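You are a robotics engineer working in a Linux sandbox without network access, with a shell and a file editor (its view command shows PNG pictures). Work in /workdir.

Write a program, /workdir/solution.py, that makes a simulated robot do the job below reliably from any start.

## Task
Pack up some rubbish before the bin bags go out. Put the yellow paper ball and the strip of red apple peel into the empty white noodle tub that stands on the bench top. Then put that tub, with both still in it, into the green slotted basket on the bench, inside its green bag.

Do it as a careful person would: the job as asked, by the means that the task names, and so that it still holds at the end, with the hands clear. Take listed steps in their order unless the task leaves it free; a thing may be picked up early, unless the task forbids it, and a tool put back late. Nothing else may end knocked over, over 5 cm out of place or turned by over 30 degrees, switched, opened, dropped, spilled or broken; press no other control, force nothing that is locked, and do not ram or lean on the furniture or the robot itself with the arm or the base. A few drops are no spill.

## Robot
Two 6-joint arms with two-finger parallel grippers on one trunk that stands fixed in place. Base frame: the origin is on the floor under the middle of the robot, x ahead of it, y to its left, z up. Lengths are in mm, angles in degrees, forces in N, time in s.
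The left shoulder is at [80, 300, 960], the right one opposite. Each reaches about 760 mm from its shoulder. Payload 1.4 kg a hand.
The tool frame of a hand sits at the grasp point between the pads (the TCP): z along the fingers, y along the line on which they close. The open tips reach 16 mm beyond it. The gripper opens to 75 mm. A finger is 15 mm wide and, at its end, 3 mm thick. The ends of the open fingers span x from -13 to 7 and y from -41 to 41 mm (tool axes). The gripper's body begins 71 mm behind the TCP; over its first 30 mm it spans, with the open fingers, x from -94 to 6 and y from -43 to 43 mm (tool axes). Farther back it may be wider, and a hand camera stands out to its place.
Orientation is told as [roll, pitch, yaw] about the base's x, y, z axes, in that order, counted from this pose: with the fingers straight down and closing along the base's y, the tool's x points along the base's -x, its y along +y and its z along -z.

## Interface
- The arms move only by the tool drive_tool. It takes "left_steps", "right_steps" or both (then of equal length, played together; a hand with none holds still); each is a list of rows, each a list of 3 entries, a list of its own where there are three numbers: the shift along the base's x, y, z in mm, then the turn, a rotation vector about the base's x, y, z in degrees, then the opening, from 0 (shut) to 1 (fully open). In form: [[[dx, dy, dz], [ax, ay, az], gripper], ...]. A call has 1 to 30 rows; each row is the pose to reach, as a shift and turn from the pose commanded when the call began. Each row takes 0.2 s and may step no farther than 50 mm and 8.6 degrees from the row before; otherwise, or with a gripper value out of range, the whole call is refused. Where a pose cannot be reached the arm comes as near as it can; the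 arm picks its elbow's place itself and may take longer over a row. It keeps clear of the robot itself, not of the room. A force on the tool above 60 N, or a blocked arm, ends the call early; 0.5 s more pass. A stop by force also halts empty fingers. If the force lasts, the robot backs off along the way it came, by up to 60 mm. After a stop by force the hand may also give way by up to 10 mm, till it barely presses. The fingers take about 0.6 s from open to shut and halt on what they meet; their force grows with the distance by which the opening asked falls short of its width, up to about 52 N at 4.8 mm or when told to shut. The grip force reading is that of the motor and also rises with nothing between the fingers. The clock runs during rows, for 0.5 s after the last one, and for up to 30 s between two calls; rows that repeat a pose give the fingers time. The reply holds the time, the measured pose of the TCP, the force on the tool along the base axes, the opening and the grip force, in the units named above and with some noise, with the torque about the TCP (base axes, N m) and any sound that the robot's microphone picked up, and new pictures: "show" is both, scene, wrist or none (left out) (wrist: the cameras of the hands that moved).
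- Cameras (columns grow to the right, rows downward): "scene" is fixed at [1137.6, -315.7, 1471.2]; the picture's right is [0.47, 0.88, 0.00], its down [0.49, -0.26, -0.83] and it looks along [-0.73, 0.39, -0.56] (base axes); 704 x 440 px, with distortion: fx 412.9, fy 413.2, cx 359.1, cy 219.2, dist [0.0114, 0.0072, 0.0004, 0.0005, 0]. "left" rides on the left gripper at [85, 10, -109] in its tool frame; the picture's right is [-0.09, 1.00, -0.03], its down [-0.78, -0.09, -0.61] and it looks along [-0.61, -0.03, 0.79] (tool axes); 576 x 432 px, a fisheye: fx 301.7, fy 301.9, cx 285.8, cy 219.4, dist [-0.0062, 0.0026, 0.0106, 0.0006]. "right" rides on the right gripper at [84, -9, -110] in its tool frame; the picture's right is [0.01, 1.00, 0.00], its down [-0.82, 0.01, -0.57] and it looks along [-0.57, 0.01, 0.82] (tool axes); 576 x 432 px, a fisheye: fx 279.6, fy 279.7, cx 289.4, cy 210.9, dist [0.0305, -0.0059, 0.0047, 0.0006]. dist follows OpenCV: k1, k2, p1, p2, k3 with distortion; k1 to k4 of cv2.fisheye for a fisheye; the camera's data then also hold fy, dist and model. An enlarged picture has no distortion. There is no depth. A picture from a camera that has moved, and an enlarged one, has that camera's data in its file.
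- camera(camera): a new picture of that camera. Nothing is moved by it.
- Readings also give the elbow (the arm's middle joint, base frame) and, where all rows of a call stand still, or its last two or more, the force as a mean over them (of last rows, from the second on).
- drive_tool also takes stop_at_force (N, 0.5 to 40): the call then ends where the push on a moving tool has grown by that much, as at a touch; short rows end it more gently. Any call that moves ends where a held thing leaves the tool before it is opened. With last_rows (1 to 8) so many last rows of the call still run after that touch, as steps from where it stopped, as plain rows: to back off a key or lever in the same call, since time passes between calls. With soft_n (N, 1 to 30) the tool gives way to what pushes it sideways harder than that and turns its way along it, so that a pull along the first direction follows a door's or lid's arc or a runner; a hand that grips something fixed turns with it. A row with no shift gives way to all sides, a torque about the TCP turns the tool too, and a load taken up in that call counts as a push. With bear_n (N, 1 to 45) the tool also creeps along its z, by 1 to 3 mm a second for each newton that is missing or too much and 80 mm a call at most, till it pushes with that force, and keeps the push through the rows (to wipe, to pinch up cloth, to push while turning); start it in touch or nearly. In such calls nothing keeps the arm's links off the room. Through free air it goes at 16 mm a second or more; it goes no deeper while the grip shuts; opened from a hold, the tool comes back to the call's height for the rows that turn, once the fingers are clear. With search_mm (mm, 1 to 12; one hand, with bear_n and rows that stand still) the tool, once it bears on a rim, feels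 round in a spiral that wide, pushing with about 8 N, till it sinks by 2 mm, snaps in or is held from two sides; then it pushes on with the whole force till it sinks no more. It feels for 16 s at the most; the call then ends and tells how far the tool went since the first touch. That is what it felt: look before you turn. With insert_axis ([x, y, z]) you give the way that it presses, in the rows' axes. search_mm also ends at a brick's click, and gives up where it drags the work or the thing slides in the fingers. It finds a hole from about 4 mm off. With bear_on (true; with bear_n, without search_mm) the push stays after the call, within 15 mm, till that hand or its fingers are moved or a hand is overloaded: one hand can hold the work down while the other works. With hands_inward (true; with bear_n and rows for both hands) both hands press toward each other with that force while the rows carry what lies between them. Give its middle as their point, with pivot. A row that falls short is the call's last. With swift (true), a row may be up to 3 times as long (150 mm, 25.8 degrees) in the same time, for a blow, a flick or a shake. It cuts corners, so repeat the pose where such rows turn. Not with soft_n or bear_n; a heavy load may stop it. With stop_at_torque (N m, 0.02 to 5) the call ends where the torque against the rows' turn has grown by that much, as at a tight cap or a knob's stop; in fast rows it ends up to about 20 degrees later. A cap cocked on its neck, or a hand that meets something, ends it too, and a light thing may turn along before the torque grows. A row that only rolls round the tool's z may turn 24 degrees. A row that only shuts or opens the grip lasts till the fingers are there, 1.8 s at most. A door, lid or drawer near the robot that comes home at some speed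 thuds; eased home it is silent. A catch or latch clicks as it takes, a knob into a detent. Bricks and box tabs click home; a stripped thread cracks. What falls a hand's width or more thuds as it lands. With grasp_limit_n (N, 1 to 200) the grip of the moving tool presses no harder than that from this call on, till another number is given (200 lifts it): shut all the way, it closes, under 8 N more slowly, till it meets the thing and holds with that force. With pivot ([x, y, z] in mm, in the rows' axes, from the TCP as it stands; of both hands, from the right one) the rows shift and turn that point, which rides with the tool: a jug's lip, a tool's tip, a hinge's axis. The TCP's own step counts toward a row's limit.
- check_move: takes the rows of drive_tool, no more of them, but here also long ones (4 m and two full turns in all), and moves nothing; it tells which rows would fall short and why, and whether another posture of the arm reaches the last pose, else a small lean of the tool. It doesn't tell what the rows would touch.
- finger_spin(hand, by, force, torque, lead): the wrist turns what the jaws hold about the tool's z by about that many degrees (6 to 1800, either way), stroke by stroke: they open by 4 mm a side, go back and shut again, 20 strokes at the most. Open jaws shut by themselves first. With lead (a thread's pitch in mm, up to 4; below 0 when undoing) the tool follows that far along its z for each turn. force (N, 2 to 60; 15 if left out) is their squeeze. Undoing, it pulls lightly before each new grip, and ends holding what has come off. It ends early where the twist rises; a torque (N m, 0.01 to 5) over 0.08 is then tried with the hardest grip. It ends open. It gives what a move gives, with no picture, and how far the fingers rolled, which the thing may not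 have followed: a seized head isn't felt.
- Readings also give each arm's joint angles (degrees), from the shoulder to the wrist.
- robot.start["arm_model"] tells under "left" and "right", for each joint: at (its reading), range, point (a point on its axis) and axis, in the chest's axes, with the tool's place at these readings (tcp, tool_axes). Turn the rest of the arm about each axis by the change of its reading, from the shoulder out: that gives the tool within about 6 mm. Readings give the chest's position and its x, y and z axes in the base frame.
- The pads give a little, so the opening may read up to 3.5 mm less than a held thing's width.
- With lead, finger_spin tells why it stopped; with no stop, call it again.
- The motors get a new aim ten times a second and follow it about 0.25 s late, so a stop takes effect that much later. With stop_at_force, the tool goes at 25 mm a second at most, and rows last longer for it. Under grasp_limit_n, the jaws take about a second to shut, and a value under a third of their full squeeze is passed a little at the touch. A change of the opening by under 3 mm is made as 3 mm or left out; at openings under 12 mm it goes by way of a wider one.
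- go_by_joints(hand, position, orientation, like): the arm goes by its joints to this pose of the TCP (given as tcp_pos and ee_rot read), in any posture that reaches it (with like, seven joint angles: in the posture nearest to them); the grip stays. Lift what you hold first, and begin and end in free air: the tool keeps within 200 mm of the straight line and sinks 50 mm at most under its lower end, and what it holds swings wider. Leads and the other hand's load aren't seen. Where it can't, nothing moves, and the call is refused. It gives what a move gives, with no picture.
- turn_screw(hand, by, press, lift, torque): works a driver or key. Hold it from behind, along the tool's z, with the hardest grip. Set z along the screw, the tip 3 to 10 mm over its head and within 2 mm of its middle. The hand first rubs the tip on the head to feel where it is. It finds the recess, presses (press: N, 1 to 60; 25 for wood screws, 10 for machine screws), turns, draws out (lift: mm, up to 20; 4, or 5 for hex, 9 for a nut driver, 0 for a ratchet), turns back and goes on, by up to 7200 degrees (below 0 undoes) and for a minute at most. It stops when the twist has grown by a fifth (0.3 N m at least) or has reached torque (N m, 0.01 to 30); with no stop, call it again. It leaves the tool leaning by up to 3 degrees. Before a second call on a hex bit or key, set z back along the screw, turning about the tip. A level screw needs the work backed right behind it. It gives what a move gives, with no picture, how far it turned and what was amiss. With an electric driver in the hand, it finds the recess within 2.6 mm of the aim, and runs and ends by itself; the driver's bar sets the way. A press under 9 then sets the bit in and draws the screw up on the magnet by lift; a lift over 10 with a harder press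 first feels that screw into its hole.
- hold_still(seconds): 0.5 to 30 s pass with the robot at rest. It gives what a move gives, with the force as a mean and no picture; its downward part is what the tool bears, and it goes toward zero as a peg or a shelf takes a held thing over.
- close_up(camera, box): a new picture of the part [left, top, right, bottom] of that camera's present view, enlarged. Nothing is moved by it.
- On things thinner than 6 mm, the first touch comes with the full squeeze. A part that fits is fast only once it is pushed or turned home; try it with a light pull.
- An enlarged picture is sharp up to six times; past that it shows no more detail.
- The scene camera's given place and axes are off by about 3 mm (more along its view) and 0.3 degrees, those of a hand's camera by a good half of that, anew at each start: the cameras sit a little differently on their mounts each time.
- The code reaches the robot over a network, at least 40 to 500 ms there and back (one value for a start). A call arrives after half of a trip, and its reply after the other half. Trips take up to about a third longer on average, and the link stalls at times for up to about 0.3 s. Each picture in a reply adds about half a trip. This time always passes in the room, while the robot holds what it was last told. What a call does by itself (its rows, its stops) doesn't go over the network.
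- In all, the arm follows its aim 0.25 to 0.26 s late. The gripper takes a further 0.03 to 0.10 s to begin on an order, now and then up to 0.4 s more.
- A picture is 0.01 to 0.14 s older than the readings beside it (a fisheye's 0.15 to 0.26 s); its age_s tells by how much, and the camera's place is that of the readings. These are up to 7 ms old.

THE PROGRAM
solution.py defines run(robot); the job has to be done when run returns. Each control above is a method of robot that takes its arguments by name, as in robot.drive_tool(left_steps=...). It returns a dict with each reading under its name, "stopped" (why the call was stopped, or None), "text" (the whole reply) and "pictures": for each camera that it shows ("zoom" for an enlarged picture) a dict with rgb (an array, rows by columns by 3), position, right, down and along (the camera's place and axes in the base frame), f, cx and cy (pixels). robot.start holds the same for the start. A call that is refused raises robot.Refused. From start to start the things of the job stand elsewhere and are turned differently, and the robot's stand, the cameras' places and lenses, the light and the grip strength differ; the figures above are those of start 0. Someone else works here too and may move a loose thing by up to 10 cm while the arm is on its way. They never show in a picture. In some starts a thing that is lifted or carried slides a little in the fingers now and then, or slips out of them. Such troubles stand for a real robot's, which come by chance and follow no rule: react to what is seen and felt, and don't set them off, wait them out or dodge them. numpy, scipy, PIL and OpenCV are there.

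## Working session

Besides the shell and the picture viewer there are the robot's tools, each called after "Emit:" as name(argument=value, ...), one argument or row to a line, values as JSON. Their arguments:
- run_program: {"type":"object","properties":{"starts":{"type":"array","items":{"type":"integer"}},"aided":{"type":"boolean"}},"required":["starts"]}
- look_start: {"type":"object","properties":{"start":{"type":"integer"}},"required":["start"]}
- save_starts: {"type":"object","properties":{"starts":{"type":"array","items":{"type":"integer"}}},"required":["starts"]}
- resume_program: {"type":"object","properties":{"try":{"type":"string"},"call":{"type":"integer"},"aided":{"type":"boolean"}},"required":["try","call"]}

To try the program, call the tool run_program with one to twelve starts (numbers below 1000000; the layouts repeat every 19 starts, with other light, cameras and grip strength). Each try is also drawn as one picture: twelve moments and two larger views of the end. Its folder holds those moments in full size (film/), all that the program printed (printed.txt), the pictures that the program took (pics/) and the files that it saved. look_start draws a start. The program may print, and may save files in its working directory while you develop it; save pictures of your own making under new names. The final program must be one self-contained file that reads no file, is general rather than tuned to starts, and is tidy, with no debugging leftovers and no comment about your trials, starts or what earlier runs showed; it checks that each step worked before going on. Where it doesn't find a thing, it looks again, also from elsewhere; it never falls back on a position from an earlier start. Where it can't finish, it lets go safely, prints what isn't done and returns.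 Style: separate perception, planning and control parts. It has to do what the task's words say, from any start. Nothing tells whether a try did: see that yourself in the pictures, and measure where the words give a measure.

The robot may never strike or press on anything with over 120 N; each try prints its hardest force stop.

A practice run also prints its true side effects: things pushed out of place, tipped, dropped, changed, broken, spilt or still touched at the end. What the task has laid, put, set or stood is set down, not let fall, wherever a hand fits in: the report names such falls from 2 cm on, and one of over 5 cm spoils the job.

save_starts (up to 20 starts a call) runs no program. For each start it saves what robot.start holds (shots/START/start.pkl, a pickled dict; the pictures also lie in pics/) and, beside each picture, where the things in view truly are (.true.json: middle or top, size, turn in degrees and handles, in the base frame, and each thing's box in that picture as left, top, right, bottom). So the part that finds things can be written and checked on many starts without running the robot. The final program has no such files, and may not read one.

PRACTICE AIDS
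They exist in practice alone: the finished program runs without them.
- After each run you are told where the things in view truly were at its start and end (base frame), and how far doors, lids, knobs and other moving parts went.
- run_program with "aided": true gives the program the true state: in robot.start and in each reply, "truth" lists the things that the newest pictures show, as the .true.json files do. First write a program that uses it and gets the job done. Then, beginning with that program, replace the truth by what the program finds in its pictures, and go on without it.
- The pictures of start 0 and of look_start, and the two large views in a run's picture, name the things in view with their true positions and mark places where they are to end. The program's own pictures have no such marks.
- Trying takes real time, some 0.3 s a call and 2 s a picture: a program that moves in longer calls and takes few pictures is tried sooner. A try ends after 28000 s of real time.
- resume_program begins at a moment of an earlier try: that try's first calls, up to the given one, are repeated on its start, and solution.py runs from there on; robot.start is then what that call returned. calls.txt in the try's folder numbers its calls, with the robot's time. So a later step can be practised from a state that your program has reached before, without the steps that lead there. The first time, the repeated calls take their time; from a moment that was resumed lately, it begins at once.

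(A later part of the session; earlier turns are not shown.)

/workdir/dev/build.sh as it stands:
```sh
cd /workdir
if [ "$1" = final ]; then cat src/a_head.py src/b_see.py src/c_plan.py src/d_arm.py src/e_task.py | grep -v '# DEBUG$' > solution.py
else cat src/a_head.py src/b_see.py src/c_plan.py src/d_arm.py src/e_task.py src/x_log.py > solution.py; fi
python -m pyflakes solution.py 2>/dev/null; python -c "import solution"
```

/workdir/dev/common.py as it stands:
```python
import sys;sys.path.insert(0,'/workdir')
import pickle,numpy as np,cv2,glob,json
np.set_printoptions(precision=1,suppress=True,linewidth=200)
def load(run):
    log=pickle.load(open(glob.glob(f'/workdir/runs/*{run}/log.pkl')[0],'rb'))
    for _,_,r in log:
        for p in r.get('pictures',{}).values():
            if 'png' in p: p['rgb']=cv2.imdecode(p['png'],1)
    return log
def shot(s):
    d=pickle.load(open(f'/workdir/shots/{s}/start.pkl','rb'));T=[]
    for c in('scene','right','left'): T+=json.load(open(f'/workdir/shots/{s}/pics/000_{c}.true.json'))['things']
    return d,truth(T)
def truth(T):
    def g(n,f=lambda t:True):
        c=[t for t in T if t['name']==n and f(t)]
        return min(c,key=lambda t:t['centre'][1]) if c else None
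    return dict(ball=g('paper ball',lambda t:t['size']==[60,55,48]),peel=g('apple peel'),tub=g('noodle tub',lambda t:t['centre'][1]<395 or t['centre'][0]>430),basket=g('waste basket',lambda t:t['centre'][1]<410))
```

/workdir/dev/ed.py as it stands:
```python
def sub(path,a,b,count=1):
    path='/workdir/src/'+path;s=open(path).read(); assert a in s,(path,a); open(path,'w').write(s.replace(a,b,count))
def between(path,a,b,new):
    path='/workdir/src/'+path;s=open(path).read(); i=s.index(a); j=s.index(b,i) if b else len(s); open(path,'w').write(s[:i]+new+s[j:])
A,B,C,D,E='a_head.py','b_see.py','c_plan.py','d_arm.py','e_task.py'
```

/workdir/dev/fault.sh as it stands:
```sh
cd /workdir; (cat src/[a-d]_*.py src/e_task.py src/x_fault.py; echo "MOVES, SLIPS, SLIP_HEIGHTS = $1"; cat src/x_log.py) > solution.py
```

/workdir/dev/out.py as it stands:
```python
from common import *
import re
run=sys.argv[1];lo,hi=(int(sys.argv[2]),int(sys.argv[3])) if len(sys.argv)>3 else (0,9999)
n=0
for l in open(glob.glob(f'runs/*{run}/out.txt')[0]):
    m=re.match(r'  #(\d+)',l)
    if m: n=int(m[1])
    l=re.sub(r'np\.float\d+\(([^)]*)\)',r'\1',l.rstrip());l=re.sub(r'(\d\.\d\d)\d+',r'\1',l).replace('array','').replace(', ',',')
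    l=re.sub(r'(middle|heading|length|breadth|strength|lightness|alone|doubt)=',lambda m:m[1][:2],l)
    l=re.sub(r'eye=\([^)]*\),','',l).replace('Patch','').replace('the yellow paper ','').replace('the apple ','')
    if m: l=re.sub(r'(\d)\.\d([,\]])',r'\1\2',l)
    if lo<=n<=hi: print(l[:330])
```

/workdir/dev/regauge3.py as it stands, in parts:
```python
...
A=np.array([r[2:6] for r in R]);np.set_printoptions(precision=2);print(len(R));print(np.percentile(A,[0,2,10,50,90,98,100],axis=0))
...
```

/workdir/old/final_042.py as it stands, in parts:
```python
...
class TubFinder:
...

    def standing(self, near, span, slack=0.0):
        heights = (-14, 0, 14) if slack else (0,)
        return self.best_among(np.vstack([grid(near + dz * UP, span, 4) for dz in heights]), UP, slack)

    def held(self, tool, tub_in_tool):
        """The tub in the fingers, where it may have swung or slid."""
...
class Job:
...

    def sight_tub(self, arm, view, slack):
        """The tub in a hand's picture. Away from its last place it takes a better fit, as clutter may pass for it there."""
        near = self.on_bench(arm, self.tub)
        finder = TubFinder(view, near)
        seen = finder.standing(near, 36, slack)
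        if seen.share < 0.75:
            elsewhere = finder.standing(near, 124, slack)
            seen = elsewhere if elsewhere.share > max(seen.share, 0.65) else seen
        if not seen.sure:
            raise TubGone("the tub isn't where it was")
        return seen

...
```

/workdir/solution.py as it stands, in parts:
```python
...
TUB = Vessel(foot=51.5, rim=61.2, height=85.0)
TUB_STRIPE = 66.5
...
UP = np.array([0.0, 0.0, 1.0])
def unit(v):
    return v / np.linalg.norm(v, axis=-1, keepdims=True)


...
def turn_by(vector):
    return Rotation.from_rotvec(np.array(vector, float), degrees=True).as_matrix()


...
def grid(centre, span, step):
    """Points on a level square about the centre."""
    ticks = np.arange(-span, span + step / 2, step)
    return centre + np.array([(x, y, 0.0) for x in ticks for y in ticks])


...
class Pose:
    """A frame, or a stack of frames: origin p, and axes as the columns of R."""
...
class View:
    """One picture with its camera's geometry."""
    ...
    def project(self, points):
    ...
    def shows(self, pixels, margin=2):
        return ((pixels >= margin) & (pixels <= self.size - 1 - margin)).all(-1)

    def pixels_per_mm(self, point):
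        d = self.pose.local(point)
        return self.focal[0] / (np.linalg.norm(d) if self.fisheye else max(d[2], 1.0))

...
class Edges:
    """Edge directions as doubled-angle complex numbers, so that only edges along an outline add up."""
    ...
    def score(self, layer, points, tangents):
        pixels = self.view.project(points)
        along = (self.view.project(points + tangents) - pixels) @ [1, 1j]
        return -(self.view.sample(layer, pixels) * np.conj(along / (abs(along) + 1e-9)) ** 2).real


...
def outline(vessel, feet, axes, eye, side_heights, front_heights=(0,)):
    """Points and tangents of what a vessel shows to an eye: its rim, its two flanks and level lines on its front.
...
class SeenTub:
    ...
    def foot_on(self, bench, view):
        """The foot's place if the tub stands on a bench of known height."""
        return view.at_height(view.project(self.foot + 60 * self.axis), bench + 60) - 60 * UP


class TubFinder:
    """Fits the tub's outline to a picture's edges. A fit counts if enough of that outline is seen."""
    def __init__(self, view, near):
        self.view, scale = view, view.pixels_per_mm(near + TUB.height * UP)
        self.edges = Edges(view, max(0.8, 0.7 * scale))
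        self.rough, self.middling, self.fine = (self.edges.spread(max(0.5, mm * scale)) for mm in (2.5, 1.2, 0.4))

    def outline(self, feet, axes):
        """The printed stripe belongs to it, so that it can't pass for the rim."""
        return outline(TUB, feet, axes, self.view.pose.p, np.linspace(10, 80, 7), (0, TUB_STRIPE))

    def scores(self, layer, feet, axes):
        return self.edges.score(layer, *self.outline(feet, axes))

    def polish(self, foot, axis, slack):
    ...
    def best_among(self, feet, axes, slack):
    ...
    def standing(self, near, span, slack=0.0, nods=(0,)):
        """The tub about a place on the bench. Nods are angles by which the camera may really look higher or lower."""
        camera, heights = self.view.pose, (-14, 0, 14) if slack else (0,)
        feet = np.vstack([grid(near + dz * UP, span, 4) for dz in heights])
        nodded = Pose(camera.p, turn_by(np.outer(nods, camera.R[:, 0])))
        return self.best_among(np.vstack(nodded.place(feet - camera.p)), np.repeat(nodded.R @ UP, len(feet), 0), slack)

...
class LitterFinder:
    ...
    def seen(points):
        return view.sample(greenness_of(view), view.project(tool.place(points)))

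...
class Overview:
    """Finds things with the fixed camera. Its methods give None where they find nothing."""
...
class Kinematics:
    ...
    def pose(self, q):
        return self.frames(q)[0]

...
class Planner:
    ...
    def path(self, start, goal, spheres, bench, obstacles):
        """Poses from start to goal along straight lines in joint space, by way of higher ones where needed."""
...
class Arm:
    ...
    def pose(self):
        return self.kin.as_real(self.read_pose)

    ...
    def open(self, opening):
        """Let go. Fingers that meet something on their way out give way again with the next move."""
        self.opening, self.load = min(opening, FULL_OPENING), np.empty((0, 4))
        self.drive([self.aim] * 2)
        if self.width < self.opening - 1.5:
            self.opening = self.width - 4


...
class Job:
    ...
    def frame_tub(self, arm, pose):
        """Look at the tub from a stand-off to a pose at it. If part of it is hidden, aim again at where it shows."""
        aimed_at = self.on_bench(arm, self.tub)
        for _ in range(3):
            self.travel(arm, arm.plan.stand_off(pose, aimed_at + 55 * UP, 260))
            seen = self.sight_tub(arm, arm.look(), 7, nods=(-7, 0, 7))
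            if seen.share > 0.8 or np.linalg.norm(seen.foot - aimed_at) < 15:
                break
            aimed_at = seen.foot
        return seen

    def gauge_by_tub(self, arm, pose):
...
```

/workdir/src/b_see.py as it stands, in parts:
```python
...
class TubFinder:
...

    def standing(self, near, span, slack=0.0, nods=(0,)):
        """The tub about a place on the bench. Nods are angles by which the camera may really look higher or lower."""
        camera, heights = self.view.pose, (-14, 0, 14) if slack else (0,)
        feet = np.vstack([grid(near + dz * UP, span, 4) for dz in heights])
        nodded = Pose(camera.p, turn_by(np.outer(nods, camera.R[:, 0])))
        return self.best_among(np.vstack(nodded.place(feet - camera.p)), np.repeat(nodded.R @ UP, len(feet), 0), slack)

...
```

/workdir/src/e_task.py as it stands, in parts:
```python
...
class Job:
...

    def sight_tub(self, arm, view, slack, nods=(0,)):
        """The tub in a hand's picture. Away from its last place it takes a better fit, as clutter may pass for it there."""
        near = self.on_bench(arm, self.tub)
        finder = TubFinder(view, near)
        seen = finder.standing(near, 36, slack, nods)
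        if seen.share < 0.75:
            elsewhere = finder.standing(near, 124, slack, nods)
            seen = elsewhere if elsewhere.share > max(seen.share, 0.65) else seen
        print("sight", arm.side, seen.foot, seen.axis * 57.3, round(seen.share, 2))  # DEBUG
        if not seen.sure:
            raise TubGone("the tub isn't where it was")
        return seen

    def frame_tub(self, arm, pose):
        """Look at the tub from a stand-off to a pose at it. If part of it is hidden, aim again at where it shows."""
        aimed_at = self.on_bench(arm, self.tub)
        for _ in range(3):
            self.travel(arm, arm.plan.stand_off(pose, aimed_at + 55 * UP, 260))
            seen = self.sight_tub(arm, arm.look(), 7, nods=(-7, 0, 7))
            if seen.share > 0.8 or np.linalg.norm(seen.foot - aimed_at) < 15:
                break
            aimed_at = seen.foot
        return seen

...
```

View /workdir/view/a.png

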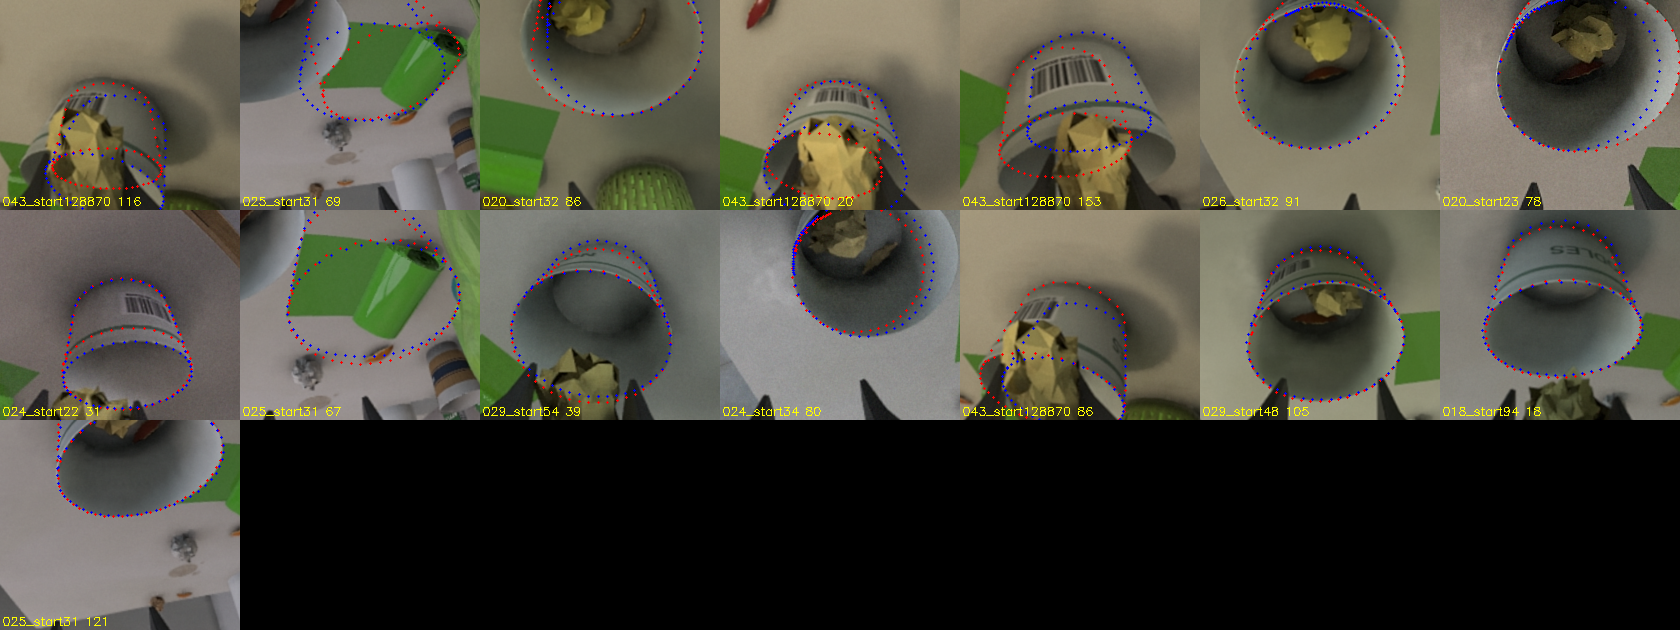

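```bash
cd /workdir/dev && python - <<'X'
from ed import *
sub(B,'''        """The printed stripe belongs to it, so that it can't pass for the rim."""
        return outline(TUB, feet, axes, self.view.pose.p, np.linspace(10, 80, 7), (0, TUB_STRIPE))
''','''        """From the side, the printed stripe belongs to it, so that it can't pass for the rim."""
        return outline(TUB, feet, axes, self.view.pose.p, np.linspace(10, 80, 7), (0, TUB_STRIPE) if self.from_side else (0,))
''')
sub(B,'''        self.edges = Edges(view, max(0.8, 0.7 * scale))
        self.rough,''','''        self.from_side = unit(view.pose.p - near - TUB.height * UP)[2] < 0.85
        self.edges = Edges(view, max(0.8, 0.7 * scale))
        self.rough,''')
X
cd .. && sh dev/build.sh && sed -i "s/<=43\]/<=42]/" dev/regauge3.py && python dev/regauge3.py; cat > dev/rescene.py <<'X'
from common import *
import solution as S,re,os
sys.path.insert(0,'old');import final_042 as O
from multiprocessing import Pool
def one(d):
    log=pickle.load(open(d+'/log.pkl','rb'));out=[]
    if 'truth' not in log[0][2]: return out
    for i,(n,k,r) in enumerate(log):
        if n!='close_up': continue
        t=truth(r.get('truth',[]))['tub']
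        if not t: continue
        p=r['pictures']['zoom'];p['rgb']=cv2.imdecode(p['png'],1);v=S.View(p);c=np.array(t['centre'])
        rad=v.size[1]/2/v.pixels_per_mm(c)
        if np.linalg.norm(v.project(c)-v.size/2)>70 or not 86<rad<106: continue
        near=c-[0,0,42.5]+np.random.default_rng(i).uniform(-8,8,3);row=[c[2]>900]
        if c[2]>900: 
            if t['tilt']>14: continue
        elif len(out)>0: continue
        for M in(O,S):
            f=M.TubFinder(v,near)
            s=f.standing(near,28) if c[2]<900 else f.best_among(np.vstack([S.grid(near+[0,0,dz],36,4) for dz in(-18,0,18)]),S.UP,12)
            row+=[s.share,*(s.foot+42.5*s.axis-c)]
        out.append(row)
    return out
ds=[d for d in sorted(glob.glob('runs/*')) if os.path.exists(d+'/log.pkl') and 14<=int(d[5:8])<=43]
with Pool(4) as P: A=np.array(sum(P.map(one,ds),[]),float)
np.set_printoptions(precision=2)
for h in(0,1):
    B=A[A[:,0]==h][:,1:];print(len(B))
    if len(B): print(np.percentile(B,[0,5,50,95,100],axis=0))
def rough(s):
    d,T=shot(s);v=S.View(d['pictures']['scene']);m=S.Overview.WORK_MIDDLE;c=np.array(T['tub']['centre'])
    return [np.linalg.norm((M.TubFinder(v,m).standing(m,320).foot_on(c[2]-42.5,v)-c)[:2]) for M in(O,S)]
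with Pool(4) as P: A=np.array(P.map(rough,os.listdir('shots')))
print(np.percentile(A,[50,95,100],axis=0))
X
python dev/rescene.py
```

```text
314
[[ 0.5   0.48  0.    0.  ]
 [ 0.69  0.71  0.11  0.04]
 [ 0.84  0.86  0.25  0.12]
 [ 0.96  0.95  0.69  0.44]
 [ 1.    0.99  2.27  1.51]
 [ 1.    1.    5.99  4.73]
 [ 1.    1.   24.21 14.14]]
10
68
[[  0.71  -7.81 -11.79 -10.48   0.66  -8.18 -13.08  -6.9 ]
 [  0.9   -7.41  -6.88  -7.23   0.91  -6.25  -7.97  -4.39]
 [  0.96  -0.43  -0.67   1.55   0.97  -0.1   -0.2    2.57]
 [  1.     9.1    8.01   9.74   1.     9.86   8.27  10.32]
 [  1.     9.57   9.82  12.73   1.    13.6    8.84  15.13]]
36
[[  0.66 -40.33  -8.67 -47.18   0.73  -9.56  -7.46  -5.59]
 [  0.72  -9.55  -5.76  -8.37   0.75  -7.53  -5.99  -4.85]
 [  0.84  -1.14   0.59   1.23   0.85  -0.87  -0.21   2.23]
 [  0.95   4.52   8.55   7.02   0.95   4.57   7.04   6.27]
 [  0.99   8.22  76.97  12.43   0.97   8.32  10.16  12.74]]
[[ 5.8   5.86]
 [11.88 12.37]
 [14.14 13.76]]
```

View /workdir/view/a.png

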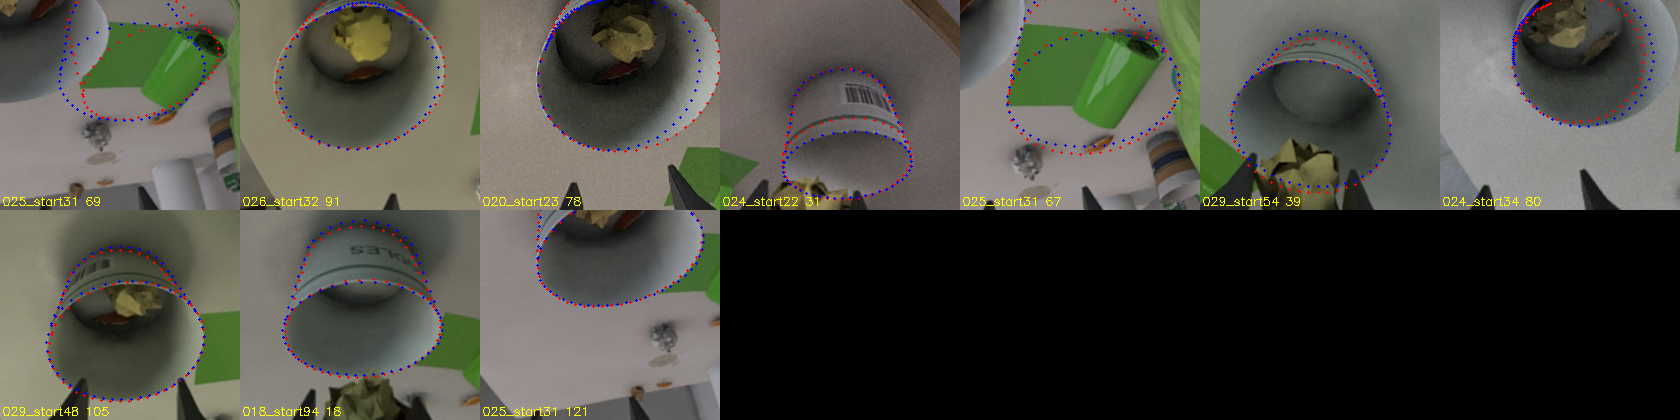

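```bash
cd /workdir/dev && python - <<'X'
from ed import *
sub(B,'''    def standing(self, near, span, slack=0.0, nods=(0,)):
        """The tub about a place on the bench. Nods are angles by which the camera may really look higher or lower."""
        camera, heights = self.view.pose, (-14, 0, 14) if slack else (0,)
''','''    def standing(self, near, span, slack=0.0):
        """The tub about a place on the bench. With much slack, the camera may really look higher or lower than is told."""
        camera, heights = self.view.pose, (-14, 0, 14) if slack else (0,)
        nods = (-slack, 0, slack) if slack > 5 and self.from_side else (0,)
''')
sub(E,'def sight_tub(self, arm, view, slack, nods=(0,)):','def sight_tub(self, arm, view, slack):')
sub(E,'finder.standing(near, 36, slack, nods)','finder.standing(near, 36, slack)')
sub(E,'finder.standing(near, 124, slack, nods)','finder.standing(near, 124, slack)')
sub(E,', 7, nods=(-7, 0, 7))',', 7)')
X
cd .. && sh dev/build.sh && python dev/regauge3.py
```

```text
multiprocessing.pool.RemoteTraceback: 
"""
Traceback (most recent call last):
  File "/workdir/dev/regauge3.py", line 12, in one
    f=S.TubFinder(v,near);a=O.TubFinder(v,near).standing(near,36,7);b=f.standing(near,36,7,(-7,0,7))
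                                                                      ~~~~~~~~~~^^^^^^^^^^^^^^^^^^^^
TypeError: TubFinder.standing() takes from 3 to 4 positional arguments but 5 were given
"""

The above exception was the direct cause of the following exception:

Traceback (most recent call last):
  File "/workdir/dev/regauge3.py", line 24, in <module>
    with Pool(4) as P: R=sum(P.map(one,ds),[])
                             ~~~~~^^^^^^^^
TypeError: TubFinder.standing() takes from 3 to 4 positional arguments but 5 were given
```

Emit:
run_program(
  starts=[128870,197211,85,88],
  aided=true,
)

```text
start 128870: the program ran to its end; ended at 142 s after 85 calls; force stops 0; side effects: none; picture: runs/044_start128870/film.png
truly, at the start (base frame, mm): paper ball middle [646.0, -160.0, 791.0], turned -127.0 degrees; noodle tub middle [407.0, 55.0, 810.0], turned -142.0 degrees; apple peel middle [422.0, -84.0, 773.0], turned -147.0 degrees; waste basket middle [471.0, 264.0, 873.0], turned 42.0 degrees; black bin's bag drawstring middle [293.0, 504.0, 936.0]; black bin's bag middle [292.0, 501.0, 913.0]; black waste bin middle [290.0, 506.0, 887.0], turned 42.0 degrees; noodle tub middle [291.0, 498.0, 816.0], turned 83.0 degrees; greasy napkin middle [291.0, 497.0, 807.0], turned 167.0 degrees; green basket's bag drawstring middle [471.0, 273.0, 909.0]; green basket's bag middle [469.0, 265.0, 906.0]; waste basket middle [574.0, 521.0, 873.0], turned 42.0 degrees; paper ball middle [690.0, -65.0, 789.0], turned -25.0 degrees; fresh bag drawstring middle [-27.0, 727.0, 780.0]
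truly, at the end (base frame, mm): paper ball middle [467.0, 248.0, 827.0], turned -64.0 degrees; noodle tub middle [482.0, 260.0, 843.0], turned -113.0 degrees; apple peel middle [459.0, 271.0, 801.0], turned -119.0 degrees; waste basket middle [471.0, 264.0, 873.0], turned 42.0 degrees; black bin's bag drawstring middle [293.0, 504.0, 936.0]; green basket's bag drawstring middle [475.0, 261.0, 925.0]; black bin's bag middle [292.0, 501.0, 912.0]; green basket's bag middle [468.0, 264.0, 893.0]; black waste bin middle [290.0, 506.0, 887.0], turned 42.0 degrees; waste basket middle [574.0, 521.0, 873.0], turned 42.0 degrees
truly, parts that move: spray bottle trigger turns from 0 (shut) to 20 (open) degrees: -0 at the start, -0 to -0 on the way, -0 at the end

start 197211: the program ran to its end; ended at 211 s after 100 calls; force stops 0; side effects: none; picture: runs/044_start197211/film.png
truly, at the start (base frame, mm): paper ball middle [515.0, -164.0, 778.0], turned -72.0 degrees; noodle tub middle [487.0, 6.0, 797.0], turned 137.0 degrees; apple peel middle [500.0, -230.0, 760.0], turned 98.0 degrees; waste basket middle [526.0, 230.0, 860.0], turned 48.0 degrees; black bin's bag middle [326.0, 450.0, 899.0]; black waste bin middle [324.0, 455.0, 874.0], turned 48.0 degrees; black bin's bag drawstring middle [327.0, 453.0, 923.0]; green basket's bag middle [524.0, 230.0, 893.0]; green basket's bag drawstring middle [525.0, 239.0, 896.0]; waste basket middle [606.0, 495.0, 860.0], turned 48.0 degrees; outer folded bag strip middle [689.0, 82.0, 766.0], its own corners [[573.0, 44.0, 755.0], [661.0, -37.0, 755.0], [734.0, 42.0, 755.0], [645.0, 123.0, 755.0]], 37% lying open; bin bag roll middle [702.0, 97.0, 773.0], turned -42.0 degrees; inner folded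 bag strip middle [702.0, 96.0, 771.0], its own corners [[645.0, 124.0, 755.0], [734.0, 43.0, 755.0], [749.0, 58.0, 756.0], [660.0, 139.0, 756.0]], 15% lying open; paper ball middle [773.0, -79.0, 777.0], turned -20.0 degrees
truly, at the end (base frame, mm): paper ball middle [535.0, 249.0, 801.0], turned -174.0 degrees; noodle tub middle [527.0, 229.0, 823.0], turned 165.0 degrees; apple peel middle [524.0, 216.0, 792.0], turned -140.0 degrees; waste basket middle [526.0, 231.0, 860.0], turned 48.0 degrees; black bin's bag drawstring middle [327.0, 453.0, 923.0]; black bin's bag middle [326.0, 450.0, 899.0]; black waste bin middle [324.0, 455.0, 874.0], turned 48.0 degrees; green basket's bag drawstring middle [521.0, 236.0, 907.0]; green basket's bag middle [522.0, 232.0, 879.0]
truly, parts that move: spray bottle trigger turns from 0 (shut) to 20 (open) degrees: -0 at the start, -0 to -0 on the way, -0 at the end

start 85: the program ran to its end; ended at 200 s after 103 calls; force stops 0; side effects: none; picture: runs/044_start85/film.png
truly, at the start (base frame, mm): paper ball middle [639.0, -202.0, 790.0], turned -146.0 degrees; noodle tub middle [444.0, 0.0, 809.0], turned 67.0 degrees; apple peel middle [526.0, -125.0, 772.0], turned 153.0 degrees; waste basket middle [501.0, 271.0, 872.0], turned 47.0 degrees; green basket's bag middle [499.0, 271.0, 905.0]; green basket's bag drawstring middle [501.0, 280.0, 905.0]; black bin's bag middle [304.0, 493.0, 912.0]; black waste bin middle [301.0, 498.0, 886.0], turned 47.0 degrees; black bin's bag drawstring middle [305.0, 496.0, 935.0]; outer folded bag strip middle [662.0, 121.0, 778.0], its own corners [[546.0, 85.0, 767.0], [634.0, 3.0, 767.0], [707.0, 81.0, 767.0], [619.0, 163.0, 767.0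]], 37% lying open; bin bag roll middle [676.0, 136.0, 785.0], turned -43.0 degrees; inner folded bag strip middle [676.0, 136.0, 783.0], its own corners [[620.0, 163.0, 767.0], [707.0, 82.0, 767.0], [722.0, 97.0, 767.0], [634.0, 179.0, 767.0]], 15% lying open; waste basket middle [584.0, 535.0, 872.0], turned 47.0 degrees; paper ball middle [745.0, -40.0, 788.0], turned -21.0 degrees
truly, at the end (base frame, mm): paper ball middle [503.0, 262.0, 834.0], turned 0.0 degrees; noodle tub middle [504.0, 267.0, 848.0], turned 103.0 degrees; apple peel middle [473.0, 249.0, 815.0], turned -78.0 degrees; waste basket middle [501.0, 271.0, 872.0], turned 47.0 degrees; black bin's bag drawstring middle [305.0, 496.0, 935.0]; black bin's bag middle [304.0, 493.0, 912.0]; green basket's bag drawstring middle [495.0, 270.0, 920.0]; black waste bin middle [301.0, 498.0, 886.0], turned 47.0 degrees; green basket's bag middle [496.0, 272.0, 891.0]
truly, parts that move: spray bottle trigger turns from 0 (shut) to 20 (open) degrees: -0 at the start, -0 to -0 on the way, -0 at the end

start 88: the program ran to its end; ended at 172 s after 100 calls; force stops 0; side effects: none; picture: runs/044_start88/film.png
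truly, at the start (base frame, mm): paper ball middle [646.0, -160.0, 791.0], turned -127.0 degrees; noodle tub middle [407.0, 55.0, 810.0], turned -142.0 degrees; apple peel middle [422.0, -84.0, 773.0], turned -147.0 degrees; waste basket middle [471.0, 264.0, 873.0], turned 42.0 degrees; black bin's bag drawstring middle [293.0, 504.0, 936.0]; black bin's bag middle [292.0, 501.0, 912.0]; black waste bin middle [290.0, 506.0, 887.0], turned 42.0 degrees; noodle tub middle [290.0, 500.0, 815.0], turned 82.0 degrees; greasy napkin middle [291.0, 498.0, 806.0], turned 167.0 degrees; green basket's bag drawstring middle [471.0, 273.0, 909.0]; green basket's bag middle [469.0, 265.0, 906.0]; waste basket middle [574.0, 521.0, 873.0], turned 42.0 degrees; paper ball middle [690.0, -65.0, 789.0], turned -25.0 degrees
truly, at the end (base frame, mm): paper ball middle [453.0, 254.0, 830.0], turned -44.0 degrees; noodle tub middle [475.0, 261.0, 844.0], turned -109.0 degrees; apple peel middle [467.0, 272.0, 803.0], turned -32.0 degrees; waste basket middle [471.0, 264.0, 873.0], turned 42.0 degrees; black bin's bag drawstring middle [293.0, 504.0, 936.0]; green basket's bag drawstring middle [467.0, 266.0, 921.0]; black bin's bag middle [292.0, 501.0, 912.0]; green basket's bag middle [467.0, 265.0, 892.0]; black waste bin middle [290.0, 506.0, 887.0], turned 42.0 degrees; noodle tub middle [290.0, 500.0, 815.0], turned 82.0 degrees; waste basket middle [574.0, 521.0, 873.0], turned 42.0 degrees
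truly, parts that move: spray bottle trigger turns from 0 (shut) to 20 (open) degrees: -0 at the start, -0 to -0 on the way, -0 at the end
```

```bash
cd /workdir && for d in runs/044_*; do echo == $d; grep -E "^sight (right|left)|foot|shift|Setback|FAULT|one|left the" $d/out.txt | cut -c1-170 | sed 's/  */ /g' | paste -s -d'|' ; done
```

```text
== runs/044_start128870
locate Patch(eye=array([1271.3, -341. , 1813.6]), middle=array([ 648.4, -157.2, 790.6]), heading=np.float64(168.00369097417234), length=np.float64(52.050179518818844), b|sight the yellow paper ball [Patch(eye=array([ 504.5, -198.6, 942.9]), middle=array([ 706.8, -131.5, 790.6]), heading=np.float64(-157.43631731801761), length=np.float64|sight the yellow paper ball [Patch(eye=array([ 524.3, -189.2, 921.8]), middle=array([ 688.4, -139.4, 799.3]), heading=np.float64(-158.91122006428333), length=np.float64|sight the yellow paper ball [Patch(eye=array([ 541.4, -185.2, 882.3]), middle=array([ 683.1, -143.3, 803. ]), heading=np.float64(-160.62532967343682), length=np.float64|sight the yellow paper ball [Patch(eye=array([ 554.1, -184.4, 844.7]), middle=array([ 680.5, -147.5, 804.9]), heading=np.float64(-162.35212505370706), length=np.float64|sight right [402. 104.3 788. ] [-1.5 -7.8 56.7] 0.88| foot [397.6 82.2 777.7] skew [-7.8 1.5 0. ]|sight right [405.6 75. 784.7] [-1.8 1.7 57.2] 0.54| shift [ 5.2 -4.7 6.9]|sight right [415.4 69.8 784.3] [ 0.6 0.2 57.3] 0.91|locate Patch(eye=array([1271.3, -341. , 1813.6]), middle=array([424.6, -78.5, 779.2]), heading=np.float64(-148.98384360385356), length=np.float64(41.45505504286694), brea|sight the apple peel [Patch(eye=array([ 348.9, -134.9, 988.7]), middle=array([428.5, -75.9, 784.7]), heading=np.float64(-145.94024746812403), length=np.float64(38.435625|sight the apple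 peel [Patch(eye=array([ 358.7, -132. , 935.1]), middle=array([423.5, -73.6, 784.7]), heading=np.float64(-145.28854482853203), length=np.float64(36.797943|sight the apple peel [Patch(eye=array([ 358.7, -129.9, 884.3]), middle=array([416.3, -74.1, 784.8]), heading=np.float64(-144.979888694717), length=np.float64(31.26034039|sight right [404.2 73.5 785.7] [-1.6 0.6 57.3] 0.93| foot [399.6 75.2 785.5] skew [-7.2 3.1 0.1]|sight right [400.8 79. 783.3] [-0.7 -0.4 57.3] 0.77| shift [ 0.3 3.2 -2.2]|sight right [421.2 55.1 787.1] [-1. 0.1 57.3] 1.0|sight left [406.5 51.9 765.3] [ 1.5 -1.3 57.3] 0.87| foot [411.7 47.6 766.2] skew [-1.3 -1.5 0. ]|sight left [412.8 46.9 766.3] [ 0.5 -1.2 57.3] 0.89| shift [ 1.9 -2.4 0.1]|Done.
== runs/044_start197211
locate Patch(eye=array([ 687.6, -608.9, 1523.3]), middle=array([ 523.7, -177.4, 786.5]), heading=np.float64(115.96295855023806), length=np.float64(52.309208949181745), b|sight the yellow paper ball [Patch(eye=array([ 407.9, -218.4, 970.2]), middle=array([ 505. , -170.3, 786.5]), heading=np.float64(-166.8768868522692), length=np.float64(|sight the yellow paper ball [Patch(eye=array([ 401.3, -209.1, 905.6]), middle=array([ 506.7, -168.1, 779. ]), heading=np.float64(-168.0665112134858), length=np.float64(|sight the yellow paper ball [Patch(eye=array([ 406.3, -207.8, 858.1]), middle=array([ 509.3, -166.4, 775.4]), heading=np.float64(-161.405907449449), length=np.float64(4| #17 t29.1 r n18 d[6.0, 114.0, 89.0] p[498.4, -162.9, 862.1] r[1.1, -14.3, 26.6] F[5.6, 1.2, -0.2] w27.1 g0.1 stopped in row 3 (right hand): the held thing left the tool|Setback: the right arm was stopped in row 3 (right hand): the held thing left the tool; the commanded pose is now the measured one.|locate Patch(eye=array([ 687.6, -608.9, 1523.3]), middle=array([ 509.4,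 -202.9, 786.5]), heading=np.float64(106.33415344679068), length=np.float64(52.95411857787405), br|sight the yellow paper ball [Patch(eye=array([ 391.1, -236.8, 968.5]), middle=array([ 497.9, -198. , 786.5]), heading=np.float64(45.107301715849275), length=np.float64(|sight the yellow paper ball [Patch(eye=array([ 391. , -233.5, 909. ]), middle=array([ 501.6, -195.7, 780.3]), heading=np.float64(-155.30546186910092), length=np.float64|sight the yellow paper ball [Patch(eye=array([ 396.6, -229.3, 861.3]), middle=array([ 504.4, -194.3, 778.7]), heading=np.float64(-159.95744546953208), length=np.float64|sight right [484.9 7.4 751.4] [ 1. -0.6 57.3] 1.0| foot [488.4 5.2 751.1] skew [-0.6 -1. 0. ]|sight right [488.1 5.6 755.2] [-0.9 0.3 57.3] 0.91| shift [-1.6 0.8 4.1]|sight right [487.8 5.2 754.2] [ 0.7 -0.2 57.3] 1.0|locate Patch(eye=array([ 687.6, -608.9, 1523.3]), middle=array([ 504. , -238.9, 763.8]), heading=np.float64(98.47860014267121), length=np.float64(39.326378047062626), br|sight the apple peel [Patch(eye=array([ 478.6, -141.6, 957.8]), middle=array([ 499.2, -233.2, 758.1]), heading=np.float64(99.77500537729095), length=np.float64(38.95973|sight the apple peel [Patch(eye=array([ 471.3, -142.7, 904.8]), middle=array([ 498.8, -229.4, 758.1]), heading=np.float64(101.74464128157035), length=np.float64(35.9739|sight the apple peel [Patch(eye=array([ 470.1, -144.7, 865.4]), middle=array([ 497.9, -225.8, 757.6]), heading=np.float64(102.3776650960432), length=np.float64(34.70995|sight right [492.3 0.5 755.9] [-1.3 1.8 57.3] 0.93| foot [488.3 6.1 753.3] skew [ 1.2 0.3 -0. ]|sight right [491. 6. 753.5] [-0.4 -0.9 57.3] 0.99| shift [ 2.1 -1.4 0.2]|sight right [481.7 17.7 756. ] [ 0.3 0.2 57.3] 0.84|sight left [477.1 6.4 753.6] [ 0.2 2.9 57.2] 0.99| foot [477.9 15.6 753.3] skew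 [ 2.9 -0.2 0. ]|sight left [472.6 16. 753.7] [ 1.1 0.3 57.3] 0.89| shift [-3.6 0.9 0.4]|Done.
== runs/044_start85
locate Patch(eye=array([ 919.3, -555.7, 1454.9]), middle=array([ 638. , -205.5, 791.3]), heading=np.float64(124.54258554025361), length=np.float64(51.4675674276996), bre|sight the yellow paper ball [Patch(eye=array([ 498. , -234.9, 955.4]), middle=array([ 658.9, -193.7, 791.3]), heading=np.float64(-159.49976690909523), length=np.float64|sight the yellow paper ball [Patch(eye=array([ 523.9, -224.5, 894.1]), middle=array([ 652.1, -193.5, 792. ]), heading=np.float64(-161.07602140988342), length=np.float64|sight the yellow paper ball [Patch(eye=array([ 532.1, -222. , 851.8]), middle=array([ 653.9, -194.3, 792. ]), heading=np.float64(-164.05070371491988), length=np.float64|sight right [444.1 10.5 768.8] [-0. -0.7 57.3] 0.8| foot [444.1 8.4 767.9] skew [-0.7 0. 0. ]|sight right [441.9 5.7 769. ] [-0.1 1. 57.3] 0.46|FAULT-HANDLED tub gone|sight right [439. 14.8 769.9] [-0.9 0.1 57.3] 0.8|sight right [445.7 25.2 772.7] [-1.7 -4.7 57.1] 0.77| foot [440.7 11.2 772.8] skew [-5.5 1.7 0. ]|sight right [450.7 8.9 772.9] [-2.1 2.3 57.2] 0.48|FAULT-HANDLED tub gone|sight right [433. 11.5 773.7] [-0.1 -1.1 57.3] 0.75|sight right [439.4 -8.3 765.6] [ 0.5 3.6 57.2] 0.73|sight right [438.1 -9.6 763. ] [ 2.8 4.5 57.1] 0.71| foot [446.2 3.5 766.5] skew [-1. -1.1 -0.1]|sight right [446. 7.2 771.2] [-2.4 0.5 57.2] 0.51| shift [-3.7 4.4 4.6]|sight right [447.8 14.7 770.2] [-0.5 -0.7 57.3] 0.95|locate Patch(eye=array([ 919.3, -555.7, 1454.9]), middle=array([ 525.4, -125.1, 775.6]), heading=np.float64(152.25377024010186), length=np.float64(34.17240110883662), br|sight the apple peel [Patch(eye=array([432.7, -86.1, 977. ]), middle=array([ 545.7, -118.7, 773.5]), heading=np.float64(149.52569726170248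), length=np.float64(36.6594268|sight the apple peel [Patch(eye=array([448.2, -78.6, 915.3]), middle=array([ 537.1, -116.1, 773.5]), heading=np.float64(149.32430824234987), length=np.float64(36.1616619|sight the apple peel [Patch(eye=array([448.5, -79.3, 874.4]), middle=array([ 529.3, -114.6, 772.8]), heading=np.float64(149.68332979129272), length=np.float64(31.0961999|sight the apple peel [Patch(eye=array([442.6, -76.9, 876.3]), middle=array([ 526.9, -113.3, 774.5]), heading=np.float64(149.5391004871472), length=np.float64(28.95165497|sight right [457. 8.2 771.9] [-1.9 -0.7 57.3] 0.87| foot [451.6 6.3 771.4] skew [-1.7 0.9 -0. ]|sight right [446.1 10.4 772.9] [ 0.6 -0.3 57.3] 0.56| shift [-4.6 3.7 1.5]|sight right [444.6 13.2 770.3] [-0.2 0.2 57.3] 0.95|sight left [455.8 -1.6 768.6] [-0.9 0.4 57.3] 0.98| foot [452.9 -0.3 767.8] skew [0.4 0.9 0. ]|sight left [448. -0.6 771.5] [ 0.1 0.3 57.3] 0.9| shift [-4.7 0.1 3.7]|Done.
== runs/044_start88
locate Patch(eye=array([ 773.8, -260.1, 1774.1]), middle=array([ 647. , -165.6, 787.5]), heading=np.float64(58.64295095644887), length=np.float64(53.32792486682552), bre|sight the yellow paper ball [Patch(eye=array([ 504. , -201.9, 941. ]), middle=array([ 712.8, -129.1, 787.5]), heading=np.float64(-155.7515395315018), length=np.float64(|sight the yellow paper ball [Patch(eye=array([ 523.9, -185.5, 920.7]), middle=array([ 696.8, -137. , 798. ]), heading=np.float64(-159.75963978572813), length=np.float64|sight the yellow paper ball [Patch(eye=array([ 540.9, -181. , 880.1]), middle=array([ 686.6, -141.4, 803.6]), heading=np.float64(-161.56141270920253), length=np.float64|sight the yellow paper ball [Patch(eye=array([ 554.9, -177.7, 843.6]), middle=array([ 686.6, -142.4, 806. ]), heading=np.float64(-163.67892325409665), length=np.float64|sight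 right [414.7 100.6 792.1] [-5.5 -6.1 56.7] 0.82| foot [398.6 82.9 779.8] skew [-6.1 5.6 0. ]|sight right [419.7 99.5 790.7] [-5.7 -7.9 56.5] 0.85| foot [403.4 76.8 778.5] skew [-8. 5.7 0. ]|sight right [399.1 78.3 788.4] [-0.1 0.6 57.3] 0.83| shift [-4.4 2.3 9.9]|sight right [421.1 69.7 784.1] [-0.3 0.8 57.3] 0.93|locate Patch(eye=array([ 773.8, -260.1, 1774.1]), middle=array([424.7, -88. , 778. ]), heading=np.float64(-147.8477258965197), length=np.float64(44.86320323377797), bread|sight the apple peel [Patch(eye=array([ 347.2, -140.2, 990.3]), middle=array([419.8, -75.3, 785.5]), heading=np.float64(-146.4767325886623), length=np.float64(36.9244193|sight the apple peel [Patch(eye=array([ 347.3, -126.2, 936.4]), middle=array([417.1, -70.3, 785.5]), heading=np.float64(-145.96934825766093), length=np.float64(34.822448|sight the apple peel [Patch(eye=array([ 349.2, -120.6, 888.1]), middle=array([414.5, -71.6, 785.4]), heading=np.float64(-146.28578425246022), length=np.float64(28.458175|sight right [395.7 77.9 788.2] [ 0.9 0.4 57.3] 0.96| foot [398.3 79.1 788.7] skew [-7.5 4.9 -0. ]|sight right [398.7 79.9 788.5] [ 1.5 -0. 57.3] 0.91| shift [ 2.6 0.7 -0.2]|sight right [409.8 72.8 784.7] [ 1. -0.4 57.3] 0.95|Setback: the apple peel doesn't show in the tub.|locate None|sight right [409.8 69.3 782.2] [ 0.6 0.8 57.3] 1.0|sight left [395.3 61.9 764.7] [ 2.1 -0.6 57.3] 0.89| foot [402.6 59.9 765.8] skew [-0.6 -2.1 0. ]|sight left [399.8 59.4 768. ] [ 0.7 -1. 57.3] 0.98| shift [-1.8 -2. 2.2]|Done.
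```

```bash
cd /workdir/dev && python - <<'X'
from ed import *
sub(B,'''    def outline(self, feet, axes):
        """From the side, the printed stripe belongs to it, so that it can't pass for the rim."""
        return outline(TUB, feet, axes, self.view.pose.p, np.linspace(10, 80, 7), (0, TUB_STRIPE) if self.from_side else (0,))

    def scores(self, layer, feet, axes):
        return self.edges.score(layer, *self.outline(feet, axes))
''','''    def outline(self, feet, axes, striped=False):
        return outline(TUB, feet, axes, self.view.pose.p, np.linspace(10, 80, 7), (0, TUB_STRIPE) if striped else (0,))

    def scores(self, layer, feet, axes):
        """From the side the printed stripe scores too, so that it can't pass for the rim."""
        return self.edges.score(layer, *self.outline(feet, axes, self.from_side))
''')
X
cd .. && sh dev/build.sh && sed -i 's/,36,7,(-7,0,7))/,36,7)/; s/<=42\]/<=44 and "043_" not in d]/' dev/regauge3.py && python dev/regauge3.py && cat > dev/reclose.py <<'X'
from common import *
import solution as S,re,os
sys.path.insert(0,'old');import final_042 as O
from multiprocessing import Pool
def one(d):
    out=[];t=open(d+'/out.txt').read();log=pickle.load(open(d+'/log.pkl','rb'))
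    for m in re.finditer(r'foot \[([^\]]*)\] skew \[([^\]]*)\]\n\s+#(\d+)[^\n]*\nsight (\w+) [^\n]*\n\s*(shift|FAULT)',t):
        i=int(m[3])+1;side=m[4]
        if log[i][0]!='camera': continue
        p=log[i][2]['pictures'][side];p['rgb']=cv2.imdecode(p['png'],1);v=S.View(p)
        near=np.array(m[1].split(),float);R=S.turn_by(np.array(m[2].split(),float));tcp=np.array(log[i-1][2][side+'_tcp_pos'])
        v.pose=S.Pose(tcp+R@(v.pose.p-tcp),R@v.pose.R)
        f=S.TubFinder(v,near);a=O.TubFinder(v,near).standing(near,36,2);b=f.standing(near,36,2)
        P,T=f.outline(b.foot[None],b.axis[None]);vis=v.shows(v.project(P))[T.any(-1)].mean()
        out.append((d[5:],i,a.share,b.share,float(np.linalg.norm(a.foot+85*a.axis-b.foot-85*b.axis)),vis,b.share/vis))
    return out
ds=[d for d in sorted(glob.glob('runs/*')) if os.path.exists(d+'/log.pkl') and os.path.exists(d+'/out.txt') and 18<=int(d[5:8]) and '043_' not in d]
with Pool(4) as P: R=sum(P.map(one,ds),[])
A=np.array([r[2:] for r in R]);np.set_printoptions(precision=2);print(len(R));print(np.percentile(A,[0,2,10,50,90,98,100],axis=0))
for r in sorted(R,key=lambda r:r[3])[:8]: print(r[:2],np.array(r[2:]))
X
python dev/reclose.py; python dev/out.py 044_start197211 13 18 | grep -E "#|in tool" | cut -c1-120; python dev/out.py 043_start197211 13 22 | grep -E "#|in tool"| cut -c1-120
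```

```text
329
[[ 0.5   0.47  0.    0.  ]
 [ 0.69  0.7   0.08  0.04]
 [ 0.84  0.83  0.24  0.11]
 [ 0.96  0.94  0.68  0.44]
 [ 0.99  0.99  2.19  1.38]
 [ 1.    1.    5.39  3.83]
 [ 1.    1.   24.21 14.14]]
9
258
[[ 0.31  0.31  0.05  0.59  0.31]
 [ 0.46  0.44  0.07  0.67  0.52]
 [ 0.7   0.7   0.16  0.77  0.88]
 [ 0.86  0.86  0.5   0.93  0.93]
 [ 0.94  0.94  1.71  1.    0.97]
 [ 0.97  0.97 19.91  1.    1.  ]
 [ 1.    1.   97.82  1.    1.  ]]
('033_start32', 108) [0.33 0.31 0.82 1.   0.31]
('024_start37', 90) [ 0.5   0.33 56.28  0.84  0.39]
('033_start49', 25) [ 0.31  0.33 97.82  1.    0.33]
('033_start49', 74) [ 0.37  0.37 70.72  0.71  0.52]
('033_start31', 69) [0.43 0.39 8.91 1.   0.39]
('033_start39', 49) [ 0.41  0.44 66.57  1.    0.44]
('033_start58', 81) [ 0.46  0.44 53.64  0.67  0.66]
('029_start48', 103) [ 0.6   0.51 21.7   1.    0.51]
  #13 t20.9 r n6 d[5,1,-48] p[505,-168,775] r[-0,-14,16] F[-1,-0,1] w75.0 g0.1
in tool [-6.   0.7  2.9]
  #15 t24.0 r n2 d[0,0,0] p[506,-168,774] r[-0,-14,16] F[-0,0,1] w53.0 g2.9
  #16 t26.4 r n7 d[-6,-2,91] p[496,-172,850] r[-0,-14,16] F[0,-0,-2] w47.3 g6.8
  #17 t29.1 r n18 d[6,114,89] p[498,-162,862] r[1,-14,26] F[5,1,-0] w27.1 g0.1 stopped in row 3 (right hand): the held t
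  #18 t31.6 r n8 d[0,0,0] p[498,-163,861] r[1,-14,26] F[1,-0,0] w0.4 g0.1
  #13 t20.9 r n6 d[5,2,-47] p[505,-168,774] r[0,-14,16] F[-1,-0,1] w75.0 g0.1
in tool [-6.   0.6  3. ]
  #15 t26.0 r n2 d[0,0,0] p[506,-167,774] r[-0,-14,16] F[1,-1,0] w41.6 g16.0
  #16 t28.7 r n6 d[-5,-1,94] p[500,-172,856] r[-0,-14,16] F[9,3,-1] w39.8 g17.7
  #17 t33.4 r n16 d[-3,112,86] p[496,-60,947] r[0,-33,93] F[-8,-3,-3] w38.5 g18.3
  #19 t36.8 r n7 d[-9,63,-61] p[488,6,893] r[2,-30,93] F[-4,-2,-1] w38.5 g18.2
  #21 t40.5 r n8 d[-6,6,-84] p[483,10,808] r[4,-29,92] F[2,0,0] w38.5 g17.5
  #22 t42.5 r n5 d[4,5,-9] p[482,16,788] r[4,-33,92] F[5,3,-0] w38.5 g18.5
```

```bash
cd /workdir/dev && python - <<'X'
from ed import *
sub(E,'''            aimed_at = seen.foot
        return seen
''','''            self.tub = aimed_at = seen.foot
        return seen
''')
X
cd .. && sh dev/fault.sh "True, (), (0,1)" && tail -3 solution.py
```

```text
    with open('out.txt','w') as f, contextlib.redirect_stdout(f):
        try: _run(L)
        finally: L.save()
```

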